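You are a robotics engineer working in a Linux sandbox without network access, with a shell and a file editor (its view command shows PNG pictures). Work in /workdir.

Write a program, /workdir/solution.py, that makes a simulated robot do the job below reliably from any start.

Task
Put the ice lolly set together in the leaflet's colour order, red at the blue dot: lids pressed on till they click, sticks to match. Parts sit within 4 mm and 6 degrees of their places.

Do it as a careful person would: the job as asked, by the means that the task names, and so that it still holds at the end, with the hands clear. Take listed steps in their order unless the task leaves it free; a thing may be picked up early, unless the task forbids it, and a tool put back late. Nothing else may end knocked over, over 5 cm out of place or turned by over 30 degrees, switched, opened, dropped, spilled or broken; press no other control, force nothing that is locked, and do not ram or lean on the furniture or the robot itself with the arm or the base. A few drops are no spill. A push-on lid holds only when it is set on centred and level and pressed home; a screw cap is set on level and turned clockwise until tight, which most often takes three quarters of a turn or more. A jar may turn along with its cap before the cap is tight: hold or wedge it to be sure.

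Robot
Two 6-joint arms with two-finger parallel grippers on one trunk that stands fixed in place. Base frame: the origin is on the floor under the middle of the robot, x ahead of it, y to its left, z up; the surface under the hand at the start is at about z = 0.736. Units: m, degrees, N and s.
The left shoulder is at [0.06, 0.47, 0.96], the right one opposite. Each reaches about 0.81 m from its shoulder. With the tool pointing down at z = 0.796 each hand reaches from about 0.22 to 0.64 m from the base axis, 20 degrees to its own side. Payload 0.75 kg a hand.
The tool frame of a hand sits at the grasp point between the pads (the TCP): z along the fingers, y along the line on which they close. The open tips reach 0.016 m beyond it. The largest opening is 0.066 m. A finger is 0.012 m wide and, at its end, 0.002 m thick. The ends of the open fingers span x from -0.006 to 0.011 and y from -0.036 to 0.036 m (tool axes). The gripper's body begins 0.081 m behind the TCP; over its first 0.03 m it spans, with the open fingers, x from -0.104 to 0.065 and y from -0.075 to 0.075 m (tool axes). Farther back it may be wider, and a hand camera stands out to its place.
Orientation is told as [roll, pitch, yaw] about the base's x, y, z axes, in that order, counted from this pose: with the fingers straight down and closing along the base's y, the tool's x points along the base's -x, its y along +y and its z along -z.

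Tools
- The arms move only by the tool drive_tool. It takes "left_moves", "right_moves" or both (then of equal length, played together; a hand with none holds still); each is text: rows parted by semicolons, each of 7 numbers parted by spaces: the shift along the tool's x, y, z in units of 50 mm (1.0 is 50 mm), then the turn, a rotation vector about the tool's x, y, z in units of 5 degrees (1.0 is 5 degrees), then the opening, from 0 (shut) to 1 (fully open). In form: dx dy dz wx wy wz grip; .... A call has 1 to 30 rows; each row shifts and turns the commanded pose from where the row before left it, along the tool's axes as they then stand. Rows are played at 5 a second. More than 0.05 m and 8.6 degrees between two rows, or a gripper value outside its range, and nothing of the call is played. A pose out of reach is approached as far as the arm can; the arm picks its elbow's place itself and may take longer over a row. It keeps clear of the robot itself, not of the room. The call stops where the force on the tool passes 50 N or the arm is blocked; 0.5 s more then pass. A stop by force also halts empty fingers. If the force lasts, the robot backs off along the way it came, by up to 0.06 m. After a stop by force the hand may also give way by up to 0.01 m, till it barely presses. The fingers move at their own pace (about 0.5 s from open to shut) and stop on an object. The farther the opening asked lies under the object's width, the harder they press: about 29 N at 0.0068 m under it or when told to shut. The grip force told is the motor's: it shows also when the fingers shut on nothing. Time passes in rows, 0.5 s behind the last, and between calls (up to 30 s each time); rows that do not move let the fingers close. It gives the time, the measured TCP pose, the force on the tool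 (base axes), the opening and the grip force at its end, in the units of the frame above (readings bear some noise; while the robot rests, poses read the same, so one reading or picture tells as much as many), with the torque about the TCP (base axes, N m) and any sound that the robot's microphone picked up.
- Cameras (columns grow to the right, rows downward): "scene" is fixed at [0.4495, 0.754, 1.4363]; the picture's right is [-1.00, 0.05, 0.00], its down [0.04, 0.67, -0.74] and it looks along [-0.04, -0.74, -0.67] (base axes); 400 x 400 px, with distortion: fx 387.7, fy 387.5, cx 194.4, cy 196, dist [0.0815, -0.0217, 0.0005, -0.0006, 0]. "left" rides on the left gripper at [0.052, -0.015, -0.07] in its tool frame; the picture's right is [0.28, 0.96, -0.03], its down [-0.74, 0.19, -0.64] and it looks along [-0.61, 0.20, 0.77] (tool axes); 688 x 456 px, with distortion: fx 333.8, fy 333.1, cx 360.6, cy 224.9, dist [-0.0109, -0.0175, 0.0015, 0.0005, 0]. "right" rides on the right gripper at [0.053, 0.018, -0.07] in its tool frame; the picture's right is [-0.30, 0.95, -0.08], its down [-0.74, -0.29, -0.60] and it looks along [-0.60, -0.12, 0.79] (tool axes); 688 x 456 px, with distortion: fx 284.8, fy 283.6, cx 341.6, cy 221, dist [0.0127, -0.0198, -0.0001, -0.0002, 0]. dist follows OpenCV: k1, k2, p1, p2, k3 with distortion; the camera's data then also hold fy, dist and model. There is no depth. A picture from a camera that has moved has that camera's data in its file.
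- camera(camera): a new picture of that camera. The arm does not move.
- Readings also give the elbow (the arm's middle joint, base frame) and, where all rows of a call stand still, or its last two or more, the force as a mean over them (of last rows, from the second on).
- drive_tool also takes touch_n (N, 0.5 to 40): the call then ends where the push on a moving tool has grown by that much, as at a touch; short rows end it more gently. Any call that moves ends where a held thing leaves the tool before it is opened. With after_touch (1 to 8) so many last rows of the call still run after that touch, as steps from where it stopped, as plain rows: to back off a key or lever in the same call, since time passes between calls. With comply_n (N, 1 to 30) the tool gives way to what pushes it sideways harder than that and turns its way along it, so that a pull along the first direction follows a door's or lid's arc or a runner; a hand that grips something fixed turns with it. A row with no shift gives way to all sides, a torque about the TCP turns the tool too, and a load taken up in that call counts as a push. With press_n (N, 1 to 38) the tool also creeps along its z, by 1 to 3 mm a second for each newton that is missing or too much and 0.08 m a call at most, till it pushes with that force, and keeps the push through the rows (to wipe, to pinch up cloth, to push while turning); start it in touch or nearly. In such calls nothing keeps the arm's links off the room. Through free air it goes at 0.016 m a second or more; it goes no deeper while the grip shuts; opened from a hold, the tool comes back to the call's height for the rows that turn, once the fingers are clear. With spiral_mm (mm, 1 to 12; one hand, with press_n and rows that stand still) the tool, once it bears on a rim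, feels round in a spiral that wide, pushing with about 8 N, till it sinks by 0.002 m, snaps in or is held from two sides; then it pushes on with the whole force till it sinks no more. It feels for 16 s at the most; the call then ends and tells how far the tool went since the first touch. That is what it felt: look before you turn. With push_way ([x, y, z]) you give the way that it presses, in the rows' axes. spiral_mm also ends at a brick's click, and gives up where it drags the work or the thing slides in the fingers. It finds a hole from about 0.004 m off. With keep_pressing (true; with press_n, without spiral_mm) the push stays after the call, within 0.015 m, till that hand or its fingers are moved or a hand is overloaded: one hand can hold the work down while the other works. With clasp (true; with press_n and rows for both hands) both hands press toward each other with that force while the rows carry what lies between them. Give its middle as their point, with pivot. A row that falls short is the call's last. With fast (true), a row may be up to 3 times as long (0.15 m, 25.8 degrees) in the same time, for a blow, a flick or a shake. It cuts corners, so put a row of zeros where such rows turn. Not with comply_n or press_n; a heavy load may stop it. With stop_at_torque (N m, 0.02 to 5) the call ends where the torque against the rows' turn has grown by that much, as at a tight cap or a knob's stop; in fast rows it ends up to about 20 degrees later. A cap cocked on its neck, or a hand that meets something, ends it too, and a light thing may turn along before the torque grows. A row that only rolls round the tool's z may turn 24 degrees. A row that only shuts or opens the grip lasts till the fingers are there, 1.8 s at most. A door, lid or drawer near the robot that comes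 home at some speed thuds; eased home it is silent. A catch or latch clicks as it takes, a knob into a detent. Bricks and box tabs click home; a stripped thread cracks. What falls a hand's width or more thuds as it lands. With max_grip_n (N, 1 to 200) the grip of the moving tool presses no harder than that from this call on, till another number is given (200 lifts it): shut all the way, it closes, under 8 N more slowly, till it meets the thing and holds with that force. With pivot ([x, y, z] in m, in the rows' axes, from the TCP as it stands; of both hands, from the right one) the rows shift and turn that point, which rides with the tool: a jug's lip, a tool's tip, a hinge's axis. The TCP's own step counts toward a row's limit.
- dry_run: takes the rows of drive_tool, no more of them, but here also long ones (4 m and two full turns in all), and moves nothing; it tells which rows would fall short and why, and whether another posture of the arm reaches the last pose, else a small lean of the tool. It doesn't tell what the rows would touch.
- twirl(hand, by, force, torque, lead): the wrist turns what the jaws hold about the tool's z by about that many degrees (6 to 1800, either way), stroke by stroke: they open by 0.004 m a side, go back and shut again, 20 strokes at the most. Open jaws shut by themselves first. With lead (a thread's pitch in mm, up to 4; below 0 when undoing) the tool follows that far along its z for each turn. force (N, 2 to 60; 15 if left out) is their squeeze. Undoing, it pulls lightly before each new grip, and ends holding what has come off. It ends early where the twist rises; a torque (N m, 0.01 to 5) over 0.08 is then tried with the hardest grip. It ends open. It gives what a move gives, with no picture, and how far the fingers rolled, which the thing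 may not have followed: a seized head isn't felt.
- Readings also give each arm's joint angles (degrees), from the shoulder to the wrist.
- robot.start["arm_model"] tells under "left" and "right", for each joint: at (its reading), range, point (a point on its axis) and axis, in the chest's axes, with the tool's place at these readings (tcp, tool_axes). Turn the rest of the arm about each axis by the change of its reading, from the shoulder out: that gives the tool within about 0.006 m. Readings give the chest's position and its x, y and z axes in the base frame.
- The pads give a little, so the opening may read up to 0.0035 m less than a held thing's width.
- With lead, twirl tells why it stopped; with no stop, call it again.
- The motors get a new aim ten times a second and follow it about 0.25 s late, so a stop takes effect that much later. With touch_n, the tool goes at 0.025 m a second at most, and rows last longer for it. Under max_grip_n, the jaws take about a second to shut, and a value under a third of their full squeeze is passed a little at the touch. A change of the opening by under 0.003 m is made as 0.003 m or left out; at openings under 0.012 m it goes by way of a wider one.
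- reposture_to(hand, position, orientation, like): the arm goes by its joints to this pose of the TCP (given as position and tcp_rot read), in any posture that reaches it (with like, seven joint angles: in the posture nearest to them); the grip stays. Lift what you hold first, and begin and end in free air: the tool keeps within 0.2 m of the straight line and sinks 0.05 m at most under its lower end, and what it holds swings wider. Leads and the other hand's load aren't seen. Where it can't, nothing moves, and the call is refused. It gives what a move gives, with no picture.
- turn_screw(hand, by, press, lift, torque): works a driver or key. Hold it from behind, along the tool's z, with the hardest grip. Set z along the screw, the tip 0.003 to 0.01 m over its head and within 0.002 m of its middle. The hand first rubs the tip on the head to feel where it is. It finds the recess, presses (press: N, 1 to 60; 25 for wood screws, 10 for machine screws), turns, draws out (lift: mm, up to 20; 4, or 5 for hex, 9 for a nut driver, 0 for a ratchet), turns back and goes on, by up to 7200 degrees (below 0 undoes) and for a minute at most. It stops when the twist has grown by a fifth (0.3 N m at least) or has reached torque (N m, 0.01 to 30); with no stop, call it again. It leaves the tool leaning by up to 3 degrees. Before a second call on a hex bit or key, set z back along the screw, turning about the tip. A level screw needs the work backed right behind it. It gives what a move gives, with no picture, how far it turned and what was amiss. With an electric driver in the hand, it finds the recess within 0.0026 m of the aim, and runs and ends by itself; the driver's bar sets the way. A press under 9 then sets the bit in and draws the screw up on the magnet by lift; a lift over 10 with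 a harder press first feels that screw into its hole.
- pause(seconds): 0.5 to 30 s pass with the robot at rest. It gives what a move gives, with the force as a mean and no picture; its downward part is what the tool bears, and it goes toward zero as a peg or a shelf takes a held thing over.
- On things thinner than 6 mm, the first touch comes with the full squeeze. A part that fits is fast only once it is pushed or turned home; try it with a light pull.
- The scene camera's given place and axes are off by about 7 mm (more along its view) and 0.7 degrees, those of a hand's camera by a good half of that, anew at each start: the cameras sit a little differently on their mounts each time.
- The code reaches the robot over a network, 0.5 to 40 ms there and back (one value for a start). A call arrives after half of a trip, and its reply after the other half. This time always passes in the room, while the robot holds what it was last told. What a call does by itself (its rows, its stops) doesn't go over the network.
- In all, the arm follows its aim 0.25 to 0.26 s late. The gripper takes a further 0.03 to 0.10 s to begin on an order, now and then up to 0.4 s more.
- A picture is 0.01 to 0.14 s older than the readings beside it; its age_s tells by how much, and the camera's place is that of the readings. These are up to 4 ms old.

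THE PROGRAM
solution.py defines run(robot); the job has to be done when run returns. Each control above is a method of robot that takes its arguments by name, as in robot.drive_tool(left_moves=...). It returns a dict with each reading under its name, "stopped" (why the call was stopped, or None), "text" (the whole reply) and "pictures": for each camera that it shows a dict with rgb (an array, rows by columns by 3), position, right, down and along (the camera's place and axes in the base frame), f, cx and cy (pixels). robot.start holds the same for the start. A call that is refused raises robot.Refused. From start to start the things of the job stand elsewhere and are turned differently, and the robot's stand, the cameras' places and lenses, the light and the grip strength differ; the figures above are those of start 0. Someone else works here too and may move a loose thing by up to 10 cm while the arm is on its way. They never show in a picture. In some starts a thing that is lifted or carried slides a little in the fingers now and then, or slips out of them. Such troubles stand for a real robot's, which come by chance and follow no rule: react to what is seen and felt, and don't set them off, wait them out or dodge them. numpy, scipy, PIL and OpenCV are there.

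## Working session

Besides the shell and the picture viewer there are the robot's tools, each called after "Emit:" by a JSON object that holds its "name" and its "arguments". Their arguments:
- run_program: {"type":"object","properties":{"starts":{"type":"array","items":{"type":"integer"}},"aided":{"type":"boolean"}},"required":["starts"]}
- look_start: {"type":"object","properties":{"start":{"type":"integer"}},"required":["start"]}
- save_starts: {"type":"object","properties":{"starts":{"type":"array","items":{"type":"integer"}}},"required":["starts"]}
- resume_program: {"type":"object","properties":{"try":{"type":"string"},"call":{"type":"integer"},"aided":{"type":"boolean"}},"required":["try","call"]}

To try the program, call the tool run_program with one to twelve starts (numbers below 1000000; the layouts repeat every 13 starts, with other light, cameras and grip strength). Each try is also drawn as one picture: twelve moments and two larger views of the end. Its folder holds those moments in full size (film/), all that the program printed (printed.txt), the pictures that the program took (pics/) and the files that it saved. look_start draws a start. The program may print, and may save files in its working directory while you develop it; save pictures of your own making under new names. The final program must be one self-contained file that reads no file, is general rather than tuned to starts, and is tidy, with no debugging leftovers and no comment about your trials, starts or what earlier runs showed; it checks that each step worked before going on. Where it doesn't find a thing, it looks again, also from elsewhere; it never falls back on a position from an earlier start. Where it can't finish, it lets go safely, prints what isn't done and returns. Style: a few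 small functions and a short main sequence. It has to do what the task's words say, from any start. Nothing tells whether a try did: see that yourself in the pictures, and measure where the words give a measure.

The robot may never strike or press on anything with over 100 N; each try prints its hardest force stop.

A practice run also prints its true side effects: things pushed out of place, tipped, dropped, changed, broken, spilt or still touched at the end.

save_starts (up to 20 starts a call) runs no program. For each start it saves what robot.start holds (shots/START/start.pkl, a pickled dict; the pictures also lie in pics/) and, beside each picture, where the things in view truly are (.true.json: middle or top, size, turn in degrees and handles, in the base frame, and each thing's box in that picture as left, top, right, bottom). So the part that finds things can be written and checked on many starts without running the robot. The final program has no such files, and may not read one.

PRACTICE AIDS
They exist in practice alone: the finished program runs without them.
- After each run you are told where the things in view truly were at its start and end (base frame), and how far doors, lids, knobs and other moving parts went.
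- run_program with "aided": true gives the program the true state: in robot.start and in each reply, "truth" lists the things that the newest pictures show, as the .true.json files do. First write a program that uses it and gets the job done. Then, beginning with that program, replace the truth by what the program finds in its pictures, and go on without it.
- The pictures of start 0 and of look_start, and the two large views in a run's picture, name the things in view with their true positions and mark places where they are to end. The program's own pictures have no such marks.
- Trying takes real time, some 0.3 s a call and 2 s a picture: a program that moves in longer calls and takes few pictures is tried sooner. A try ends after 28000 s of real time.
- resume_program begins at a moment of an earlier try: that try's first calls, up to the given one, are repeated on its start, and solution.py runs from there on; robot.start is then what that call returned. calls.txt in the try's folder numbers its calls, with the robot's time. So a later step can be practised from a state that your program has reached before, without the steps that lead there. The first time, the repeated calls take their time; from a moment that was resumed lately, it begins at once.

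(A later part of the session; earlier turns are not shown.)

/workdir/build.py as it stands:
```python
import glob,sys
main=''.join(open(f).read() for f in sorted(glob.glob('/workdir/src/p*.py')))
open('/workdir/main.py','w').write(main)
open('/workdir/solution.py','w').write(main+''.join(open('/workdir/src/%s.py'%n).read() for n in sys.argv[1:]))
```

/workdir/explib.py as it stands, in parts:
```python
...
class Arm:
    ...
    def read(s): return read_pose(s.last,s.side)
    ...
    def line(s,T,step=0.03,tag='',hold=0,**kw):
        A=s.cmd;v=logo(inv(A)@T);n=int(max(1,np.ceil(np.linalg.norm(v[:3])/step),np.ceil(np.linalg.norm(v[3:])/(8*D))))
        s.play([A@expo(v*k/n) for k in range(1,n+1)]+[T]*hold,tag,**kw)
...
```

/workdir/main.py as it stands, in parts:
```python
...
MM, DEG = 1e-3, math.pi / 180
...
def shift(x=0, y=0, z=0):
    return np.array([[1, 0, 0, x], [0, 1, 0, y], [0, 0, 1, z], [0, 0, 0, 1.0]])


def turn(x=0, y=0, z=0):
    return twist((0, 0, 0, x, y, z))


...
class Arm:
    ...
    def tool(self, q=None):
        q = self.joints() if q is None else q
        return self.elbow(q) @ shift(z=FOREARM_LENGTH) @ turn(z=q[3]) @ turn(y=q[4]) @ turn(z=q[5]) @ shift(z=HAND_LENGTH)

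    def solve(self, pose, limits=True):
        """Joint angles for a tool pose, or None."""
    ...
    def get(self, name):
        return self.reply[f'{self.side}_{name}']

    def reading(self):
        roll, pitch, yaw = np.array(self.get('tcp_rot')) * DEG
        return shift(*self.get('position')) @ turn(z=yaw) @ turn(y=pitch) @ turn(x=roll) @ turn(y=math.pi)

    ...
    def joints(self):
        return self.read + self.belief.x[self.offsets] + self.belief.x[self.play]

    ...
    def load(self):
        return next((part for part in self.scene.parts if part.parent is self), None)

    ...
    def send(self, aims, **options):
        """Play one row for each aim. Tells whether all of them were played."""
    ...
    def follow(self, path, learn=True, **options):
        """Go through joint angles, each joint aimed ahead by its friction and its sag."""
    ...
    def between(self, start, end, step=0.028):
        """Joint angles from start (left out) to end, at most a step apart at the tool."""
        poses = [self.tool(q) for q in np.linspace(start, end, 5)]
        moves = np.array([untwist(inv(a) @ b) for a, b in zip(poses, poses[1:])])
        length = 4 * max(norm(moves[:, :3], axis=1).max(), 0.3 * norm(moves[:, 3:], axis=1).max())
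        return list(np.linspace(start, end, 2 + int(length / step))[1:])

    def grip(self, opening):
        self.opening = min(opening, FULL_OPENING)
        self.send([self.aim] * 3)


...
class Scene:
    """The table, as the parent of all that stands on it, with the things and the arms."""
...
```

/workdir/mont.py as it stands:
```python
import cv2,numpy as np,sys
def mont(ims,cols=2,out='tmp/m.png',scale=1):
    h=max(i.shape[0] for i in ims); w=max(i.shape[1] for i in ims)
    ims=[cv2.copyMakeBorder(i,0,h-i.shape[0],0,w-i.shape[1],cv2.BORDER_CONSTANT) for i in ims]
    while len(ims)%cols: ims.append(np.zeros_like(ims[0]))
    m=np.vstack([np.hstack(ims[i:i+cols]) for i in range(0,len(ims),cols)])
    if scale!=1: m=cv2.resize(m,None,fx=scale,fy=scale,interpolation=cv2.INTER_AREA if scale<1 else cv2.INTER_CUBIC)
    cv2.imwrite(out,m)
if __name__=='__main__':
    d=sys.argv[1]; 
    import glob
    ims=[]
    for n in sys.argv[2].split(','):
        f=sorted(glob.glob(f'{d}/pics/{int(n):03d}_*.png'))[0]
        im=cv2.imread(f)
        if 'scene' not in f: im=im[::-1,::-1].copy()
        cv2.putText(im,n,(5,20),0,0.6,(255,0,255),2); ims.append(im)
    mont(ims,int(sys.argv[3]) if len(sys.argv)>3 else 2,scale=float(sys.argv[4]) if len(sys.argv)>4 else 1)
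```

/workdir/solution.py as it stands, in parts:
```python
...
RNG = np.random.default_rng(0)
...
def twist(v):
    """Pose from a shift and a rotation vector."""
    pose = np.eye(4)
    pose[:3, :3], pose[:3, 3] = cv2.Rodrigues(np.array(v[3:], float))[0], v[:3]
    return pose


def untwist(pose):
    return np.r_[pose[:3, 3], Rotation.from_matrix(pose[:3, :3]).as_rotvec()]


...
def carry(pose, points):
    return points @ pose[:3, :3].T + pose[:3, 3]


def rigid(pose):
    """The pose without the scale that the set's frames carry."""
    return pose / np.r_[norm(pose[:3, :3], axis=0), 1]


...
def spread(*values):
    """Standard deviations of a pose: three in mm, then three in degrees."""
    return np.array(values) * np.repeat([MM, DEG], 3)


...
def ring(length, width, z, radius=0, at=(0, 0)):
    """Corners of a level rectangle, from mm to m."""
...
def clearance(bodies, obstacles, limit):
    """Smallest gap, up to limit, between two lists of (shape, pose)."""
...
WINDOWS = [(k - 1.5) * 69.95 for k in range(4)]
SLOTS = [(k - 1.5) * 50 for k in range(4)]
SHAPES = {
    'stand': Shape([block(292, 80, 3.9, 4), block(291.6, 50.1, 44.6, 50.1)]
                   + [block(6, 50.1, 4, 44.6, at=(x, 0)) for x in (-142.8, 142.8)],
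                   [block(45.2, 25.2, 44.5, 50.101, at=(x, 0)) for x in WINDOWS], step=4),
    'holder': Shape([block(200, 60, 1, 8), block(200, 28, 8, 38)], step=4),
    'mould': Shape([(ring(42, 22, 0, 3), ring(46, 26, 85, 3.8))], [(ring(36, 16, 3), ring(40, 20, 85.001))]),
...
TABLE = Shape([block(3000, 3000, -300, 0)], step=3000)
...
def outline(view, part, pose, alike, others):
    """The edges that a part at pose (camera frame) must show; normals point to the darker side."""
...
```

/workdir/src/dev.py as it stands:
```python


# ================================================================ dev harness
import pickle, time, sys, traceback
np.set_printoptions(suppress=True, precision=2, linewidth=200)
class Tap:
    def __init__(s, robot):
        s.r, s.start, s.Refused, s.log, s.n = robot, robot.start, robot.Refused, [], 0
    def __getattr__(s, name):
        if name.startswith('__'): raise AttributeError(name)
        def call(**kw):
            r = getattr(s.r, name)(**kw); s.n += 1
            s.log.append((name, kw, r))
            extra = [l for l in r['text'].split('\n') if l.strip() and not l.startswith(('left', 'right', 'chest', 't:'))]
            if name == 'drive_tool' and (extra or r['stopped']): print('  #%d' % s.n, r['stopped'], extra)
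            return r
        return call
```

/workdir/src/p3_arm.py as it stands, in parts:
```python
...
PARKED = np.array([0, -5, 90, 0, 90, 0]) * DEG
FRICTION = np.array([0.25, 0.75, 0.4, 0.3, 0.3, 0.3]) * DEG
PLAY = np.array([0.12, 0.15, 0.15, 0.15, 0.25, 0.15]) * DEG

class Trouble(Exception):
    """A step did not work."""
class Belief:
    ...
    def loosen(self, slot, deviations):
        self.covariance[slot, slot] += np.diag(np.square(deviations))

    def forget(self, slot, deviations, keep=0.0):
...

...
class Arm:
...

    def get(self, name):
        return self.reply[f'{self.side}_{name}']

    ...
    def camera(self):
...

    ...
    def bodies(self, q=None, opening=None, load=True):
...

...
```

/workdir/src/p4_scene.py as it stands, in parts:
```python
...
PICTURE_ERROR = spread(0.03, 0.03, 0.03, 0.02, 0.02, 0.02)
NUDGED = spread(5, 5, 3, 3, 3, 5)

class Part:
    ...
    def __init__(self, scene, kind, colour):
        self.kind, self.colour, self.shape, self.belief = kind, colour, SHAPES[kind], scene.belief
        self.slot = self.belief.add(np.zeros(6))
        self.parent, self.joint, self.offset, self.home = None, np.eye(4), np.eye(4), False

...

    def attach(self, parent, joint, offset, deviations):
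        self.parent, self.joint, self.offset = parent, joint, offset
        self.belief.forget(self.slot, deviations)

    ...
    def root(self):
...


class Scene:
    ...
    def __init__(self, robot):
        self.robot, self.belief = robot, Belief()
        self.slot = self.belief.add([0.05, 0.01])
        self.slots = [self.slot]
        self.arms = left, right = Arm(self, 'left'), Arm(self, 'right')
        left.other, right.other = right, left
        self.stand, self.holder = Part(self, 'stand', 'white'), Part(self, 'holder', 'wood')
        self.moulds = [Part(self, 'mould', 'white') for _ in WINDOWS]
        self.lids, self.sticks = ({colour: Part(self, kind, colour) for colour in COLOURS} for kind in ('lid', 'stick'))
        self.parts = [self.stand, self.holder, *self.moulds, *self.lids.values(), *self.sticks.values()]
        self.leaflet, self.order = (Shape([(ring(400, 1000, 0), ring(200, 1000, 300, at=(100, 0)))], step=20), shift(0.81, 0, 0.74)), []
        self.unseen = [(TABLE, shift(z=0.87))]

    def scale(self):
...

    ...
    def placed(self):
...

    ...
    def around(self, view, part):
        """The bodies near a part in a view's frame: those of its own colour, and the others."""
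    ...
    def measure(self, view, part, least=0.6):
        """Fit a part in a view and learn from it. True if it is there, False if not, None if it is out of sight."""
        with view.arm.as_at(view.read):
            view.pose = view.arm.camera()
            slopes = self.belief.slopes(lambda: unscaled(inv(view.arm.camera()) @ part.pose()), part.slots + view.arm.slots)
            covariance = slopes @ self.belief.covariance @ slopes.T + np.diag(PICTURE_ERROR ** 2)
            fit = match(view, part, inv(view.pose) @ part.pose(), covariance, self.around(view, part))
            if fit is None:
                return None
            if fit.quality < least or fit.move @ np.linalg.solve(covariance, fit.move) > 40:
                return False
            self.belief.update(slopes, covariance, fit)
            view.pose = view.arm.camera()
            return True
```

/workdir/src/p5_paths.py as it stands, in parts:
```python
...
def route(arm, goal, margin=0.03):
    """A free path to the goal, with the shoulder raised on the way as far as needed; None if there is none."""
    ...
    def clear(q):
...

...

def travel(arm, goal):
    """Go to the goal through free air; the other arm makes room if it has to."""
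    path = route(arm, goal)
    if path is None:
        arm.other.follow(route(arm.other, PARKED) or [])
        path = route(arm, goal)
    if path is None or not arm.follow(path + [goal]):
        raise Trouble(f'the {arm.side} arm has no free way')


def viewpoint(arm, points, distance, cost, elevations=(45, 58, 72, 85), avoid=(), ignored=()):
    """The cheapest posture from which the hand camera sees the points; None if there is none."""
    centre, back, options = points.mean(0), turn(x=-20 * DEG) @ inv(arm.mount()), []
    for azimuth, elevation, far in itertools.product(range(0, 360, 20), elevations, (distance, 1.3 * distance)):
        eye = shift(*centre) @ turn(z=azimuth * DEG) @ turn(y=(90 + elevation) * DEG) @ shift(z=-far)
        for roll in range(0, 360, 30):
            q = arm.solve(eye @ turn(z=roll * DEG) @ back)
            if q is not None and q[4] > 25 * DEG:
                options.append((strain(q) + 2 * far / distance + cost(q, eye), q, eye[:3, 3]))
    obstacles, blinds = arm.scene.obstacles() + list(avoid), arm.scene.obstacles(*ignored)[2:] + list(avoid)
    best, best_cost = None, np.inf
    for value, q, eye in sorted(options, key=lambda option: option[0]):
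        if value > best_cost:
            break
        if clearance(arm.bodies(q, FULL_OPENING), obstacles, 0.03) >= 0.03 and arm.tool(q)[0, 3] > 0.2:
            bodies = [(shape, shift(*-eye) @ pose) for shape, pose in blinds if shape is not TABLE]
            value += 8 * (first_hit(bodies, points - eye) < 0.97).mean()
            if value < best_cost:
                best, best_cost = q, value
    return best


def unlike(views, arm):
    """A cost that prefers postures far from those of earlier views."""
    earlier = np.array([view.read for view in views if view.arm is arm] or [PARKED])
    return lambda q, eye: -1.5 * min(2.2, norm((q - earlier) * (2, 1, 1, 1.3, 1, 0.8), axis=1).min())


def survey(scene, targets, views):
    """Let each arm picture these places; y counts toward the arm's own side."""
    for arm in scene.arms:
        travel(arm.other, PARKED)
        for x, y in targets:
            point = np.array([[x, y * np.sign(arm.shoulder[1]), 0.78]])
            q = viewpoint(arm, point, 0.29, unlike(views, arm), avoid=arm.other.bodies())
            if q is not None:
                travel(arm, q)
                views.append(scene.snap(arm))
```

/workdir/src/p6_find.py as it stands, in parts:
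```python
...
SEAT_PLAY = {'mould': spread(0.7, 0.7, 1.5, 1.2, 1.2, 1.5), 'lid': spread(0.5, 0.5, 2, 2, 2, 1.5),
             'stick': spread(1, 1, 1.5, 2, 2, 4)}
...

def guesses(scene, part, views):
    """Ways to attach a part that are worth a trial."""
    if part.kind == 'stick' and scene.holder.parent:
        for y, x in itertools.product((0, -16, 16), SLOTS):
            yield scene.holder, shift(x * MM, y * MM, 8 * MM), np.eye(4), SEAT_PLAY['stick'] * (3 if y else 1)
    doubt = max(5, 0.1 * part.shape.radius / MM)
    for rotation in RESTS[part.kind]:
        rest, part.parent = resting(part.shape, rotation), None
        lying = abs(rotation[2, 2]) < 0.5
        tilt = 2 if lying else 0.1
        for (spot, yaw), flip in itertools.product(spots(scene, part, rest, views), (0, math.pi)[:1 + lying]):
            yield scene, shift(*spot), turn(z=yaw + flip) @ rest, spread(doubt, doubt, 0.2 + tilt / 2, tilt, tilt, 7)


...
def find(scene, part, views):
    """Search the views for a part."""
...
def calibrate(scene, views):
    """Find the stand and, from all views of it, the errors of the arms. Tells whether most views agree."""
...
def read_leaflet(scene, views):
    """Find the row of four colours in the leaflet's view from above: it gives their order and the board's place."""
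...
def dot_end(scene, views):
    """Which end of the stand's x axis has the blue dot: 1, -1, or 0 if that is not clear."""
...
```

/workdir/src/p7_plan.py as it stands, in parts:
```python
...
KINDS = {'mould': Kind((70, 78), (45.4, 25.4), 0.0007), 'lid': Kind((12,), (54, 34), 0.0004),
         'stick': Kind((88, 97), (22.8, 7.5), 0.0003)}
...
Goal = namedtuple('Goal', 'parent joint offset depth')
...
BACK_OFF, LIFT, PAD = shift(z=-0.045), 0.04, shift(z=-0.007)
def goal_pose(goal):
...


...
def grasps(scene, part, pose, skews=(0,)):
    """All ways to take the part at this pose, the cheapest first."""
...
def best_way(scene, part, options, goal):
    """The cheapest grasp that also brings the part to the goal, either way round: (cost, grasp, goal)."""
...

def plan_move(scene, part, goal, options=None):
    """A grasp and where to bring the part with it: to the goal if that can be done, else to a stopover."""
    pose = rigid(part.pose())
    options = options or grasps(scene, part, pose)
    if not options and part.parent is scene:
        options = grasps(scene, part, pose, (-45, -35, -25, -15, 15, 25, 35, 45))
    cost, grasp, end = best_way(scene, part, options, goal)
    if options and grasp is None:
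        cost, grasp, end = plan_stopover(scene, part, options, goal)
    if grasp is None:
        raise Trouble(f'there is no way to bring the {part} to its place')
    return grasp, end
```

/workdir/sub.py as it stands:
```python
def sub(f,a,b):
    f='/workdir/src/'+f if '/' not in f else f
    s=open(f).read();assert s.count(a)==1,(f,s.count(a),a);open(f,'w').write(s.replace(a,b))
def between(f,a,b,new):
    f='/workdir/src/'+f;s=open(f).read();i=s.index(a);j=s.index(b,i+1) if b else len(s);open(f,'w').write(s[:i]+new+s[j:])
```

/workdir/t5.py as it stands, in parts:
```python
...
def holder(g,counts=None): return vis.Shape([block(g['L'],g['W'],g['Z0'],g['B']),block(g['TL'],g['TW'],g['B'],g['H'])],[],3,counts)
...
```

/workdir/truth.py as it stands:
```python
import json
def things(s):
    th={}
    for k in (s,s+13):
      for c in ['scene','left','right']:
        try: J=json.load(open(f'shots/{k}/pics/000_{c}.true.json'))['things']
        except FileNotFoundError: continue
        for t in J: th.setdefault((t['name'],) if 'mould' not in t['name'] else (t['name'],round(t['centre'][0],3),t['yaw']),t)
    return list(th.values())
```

```bash
cd /workdir && cat > src/exp_press.py <<'EOF'
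def jac(arm,q):
    T=arm.tool(q);J=[]
    for k in range(6):
        d=arm.tool(q+1e-6*np.eye(6)[k]);J.append(np.r_[d[:3,3]-T[:3,3],Rotation.from_matrix(d[:3,:3]@T[:3,:3].T).as_rotvec()]/1e-6)
    return np.array(J).T
def run(robot):
    tap=Tap(robot); scene=Scene(tap); arm=scene.arms[1]; out=[]
    arm.grip(0)
    for (x,y,lean,az) in [(0.36,-0.40,0,0),(0.55,-0.42,35,40),(0.36,-0.36,30,-90)]:
        T=shift(x,y,0.80)@turn(z=az*DEG)@turn(y=(180-lean)*DEG)
        arm.follow(arm.between(arm.joints(),arm.solve(shift(z=0.1)@T)))
        arm.follow([arm.solve(shift(z=-0.004*k)@T) for k in range(1,11)])
        a0=arm.aim
        for d in (0,4,8,12,16,20,24,28,20,12):
            arm.send([arm.solve(shift(z=-d*MM)@arm.tool(a0),False)]*4)
            out.append((arm.aim,arm.read,arm.get('mean force'),arm.get('force'),arm.get('ft_torque'),jac(arm,arm.read)))
            print(d,(arm.reading()[:3,3]-(x,y,.736))*1000,np.array(arm.get('mean force')),(arm.aim-arm.read)/DEG,jac(arm,arm.read).T@np.r_[arm.get('mean force'),arm.get('ft_torque')])
        arm.follow(arm.between(arm.joints(),arm.solve(shift(z=0.1)@T)))
    pickle.dump(out,open('press.pkl','wb'))
EOF
python3 build.py dev exp_press
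```

```text
(no output)
```

Emit:
{"name": "run_program", "arguments": {"starts": [0], "aided": true}}

```text
start 0: the program ran to its end; ended at 67 s after 41 calls; force stops 10, the hardest at 65 N; side effects: none; picture: runs/006_start0/film.png
truly, at the start (base frame, m): lolly stand middle [0.361, 0.069, 0.763], turned -76.0 degrees; lolly mould middle [0.496, 0.402, 0.782], turned -5.0 degrees; red lolly stick middle [0.548, 0.163, 0.802], turned -91.0 degrees; lolly mould middle [0.576, 0.262, 0.782], turned 148.0 degrees; yellow lolly stick middle [0.546, 0.057, 0.802], turned -91.0 degrees; lolly mould middle [0.395, 0.359, 0.782], turned -9.0 degrees; green lolly stick middle [0.545, 0.004, 0.802], turned -91.0 degrees; lolly mould middle [0.481, 0.313, 0.782], turned 172.0 degrees; blue lolly stick middle [0.547, 0.11, 0.802], turned -91.0 degrees; red drip lid middle [0.505, -0.21, 0.745], turned 46.0 degrees; yellow drip lid middle [0.301, -0.084, 0.745], turned -168.0 degrees; green drip lid middle [0.376, -0.219, 0.745], turned -9.0 degrees; blue drip lid middle [0.556, -0.083, 0.745], turned 3.0 degrees; stick holder middle [0.545, 0.083, 0.757], turned -91.0 degrees
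truly, at the end (base frame, m): lolly stand middle [0.361, 0.069, 0.763], turned -76.0 degrees; lolly mould middle [0.496, 0.402, 0.782], turned -5.0 degrees; red lolly stick middle [0.548, 0.163, 0.802], turned -91.0 degrees; lolly mould middle [0.576, 0.262, 0.782], turned 148.0 degrees; yellow lolly stick middle [0.546, 0.057, 0.802], turned -91.0 degrees; lolly mould middle [0.395, 0.359, 0.782], turned -9.0 degrees; green lolly stick middle [0.545, 0.004, 0.802], turned -91.0 degrees; lolly mould middle [0.481, 0.313, 0.782], turned 172.0 degrees; blue lolly stick middle [0.547, 0.11, 0.802], turned -91.0 degrees; red drip lid middle [0.505, -0.21, 0.745], turned 46.0 degrees; yellow drip lid middle [0.301, -0.084, 0.745], turned -168.0 degrees; green drip lid middle [0.376, -0.219, 0.745], turned -9.0 degrees; blue drip lid middle [0.556, -0.083, 0.745], turned 3.0 degrees; stick holder middle [0.545, 0.083, 0.757], turned -91.0 degrees
 8, the hardest at 65 N']
  #29 None ['stops so far: 8, the hardest at 65 N']
  #30 None ['stops so far: 8, the hardest at 65 N']
  #31 None ['stops so far: 8, the hardest at 65 N']
0 [ 4.7 -3.1 23.4] [-2.36 -1.39  1.6 ] [-0.01  0.03 -0.25  0.94 -0.22 -0.9 ] [-0.21  0.12  1.06  0.15  0.69  0.02]
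  #32 None ['stops so far: 8, the hardest at 65 N']
4 [ 5.1 -3.6 19. ] [-1.98 -1.47  1.94] [ 0.09 -0.04 -0.23  1.02 -0.16 -0.89] [-0.34 -0.    0.95  0.17  0.69  0.04]
  #33 None ['stops so far: 8, the hardest at 65 N']
8 [ 5.1 -3.6 18. ] [-4.96 -1.63 11.01] [ 0.04  0.42 -0.28  0.96 -0.58 -0.82] [ 0.01 -2.32  1.11  0.13  1.74 -0.04]
  #34 None ['stops so far: 8, the hardest at 65 N']
12 [ 5.2 -3.6 17.8] [-9.01 -2.49 23.24] [-0.08  0.99 -0.37  1.   -1.13 -0.82] [ 0.18 -5.41  1.46  0.11  3.27 -0.03]
  #35 None ['stops so far: 8, the hardest at 65 N']
16 [ 5.3 -3.6 17.7] [-12.71  -3.07  32.12] [-0.14  1.61 -0.48  0.93 -1.62 -0.62] [ 0.36 -7.41  2.08  0.24  4.56 -0.03]
  #36 None ['stops so far: 8, the hardest at 65 N']
20 [ 5.4 -3.6 17.6] [-16.62  -3.92  40.05] [-0.2   2.16 -0.48  0.8  -2.28 -0.37] [ 0.49 -9.07  2.93  0.37  5.85 -0.03]
  #37 stopped in row 3 (right hand): the force on the tool passed its limit at 52 N (the readings are from after the stop); the commanded pose is now the measured one ['stops so far: 9, the hardest at 65 N', 'stopped in row 3 (right hand): the force on the tool passed its limit at 52 N (the readings are from after the stop); the commanded pose is now the measured one']
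24 [ 5.  -3.3 18. ] [-18.43  -5.82  48.25] [0. 0. 0. 0. 0. 0.] [  0.19 -11.21   3.08  -0.02   6.99  -0.01]
  #38 stopped in row 3 (right hand): the force on the tool passed its limit at 56 N (the readings are from after the stop); the commanded pose is now the measured one ['stops so far: 10, the hardest at 65 N', 'stopped in row 3 (right hand): the force on the tool passed its limit at 56 N (the readings are from after the stop); the commanded pose is now the measured one']
28 [ 5.  -3.3 18. ] [-14.82  -5.51  43.8 ] [0. 0. 0. 0. 0. 0.] [ -0.15 -10.51   2.15  -0.21   6.12   0.03]
  #39 None ['stops so far: 10, the hardest at 65 N']
20 [ 5.4 -3.6 17.6] [-11.62  -3.58  41.61] [-0.22  2.18 -0.52  0.86 -2.24 -0.33] [  0.03 -10.24   1.13  -0.44   5.68  -0.04]
  #40 None ['stops so far: 10, the hardest at 65 N']
12 [ 5.3 -3.6 17.8] [-6.24 -2.74 24.54] [-0.01  0.93 -0.22  0.79 -1.28 -0.26] [-0.2  -6.09  0.58 -0.45  3.38 -0.03]
  #41 None ['stops so far: 10, the hardest at 65 N']
```

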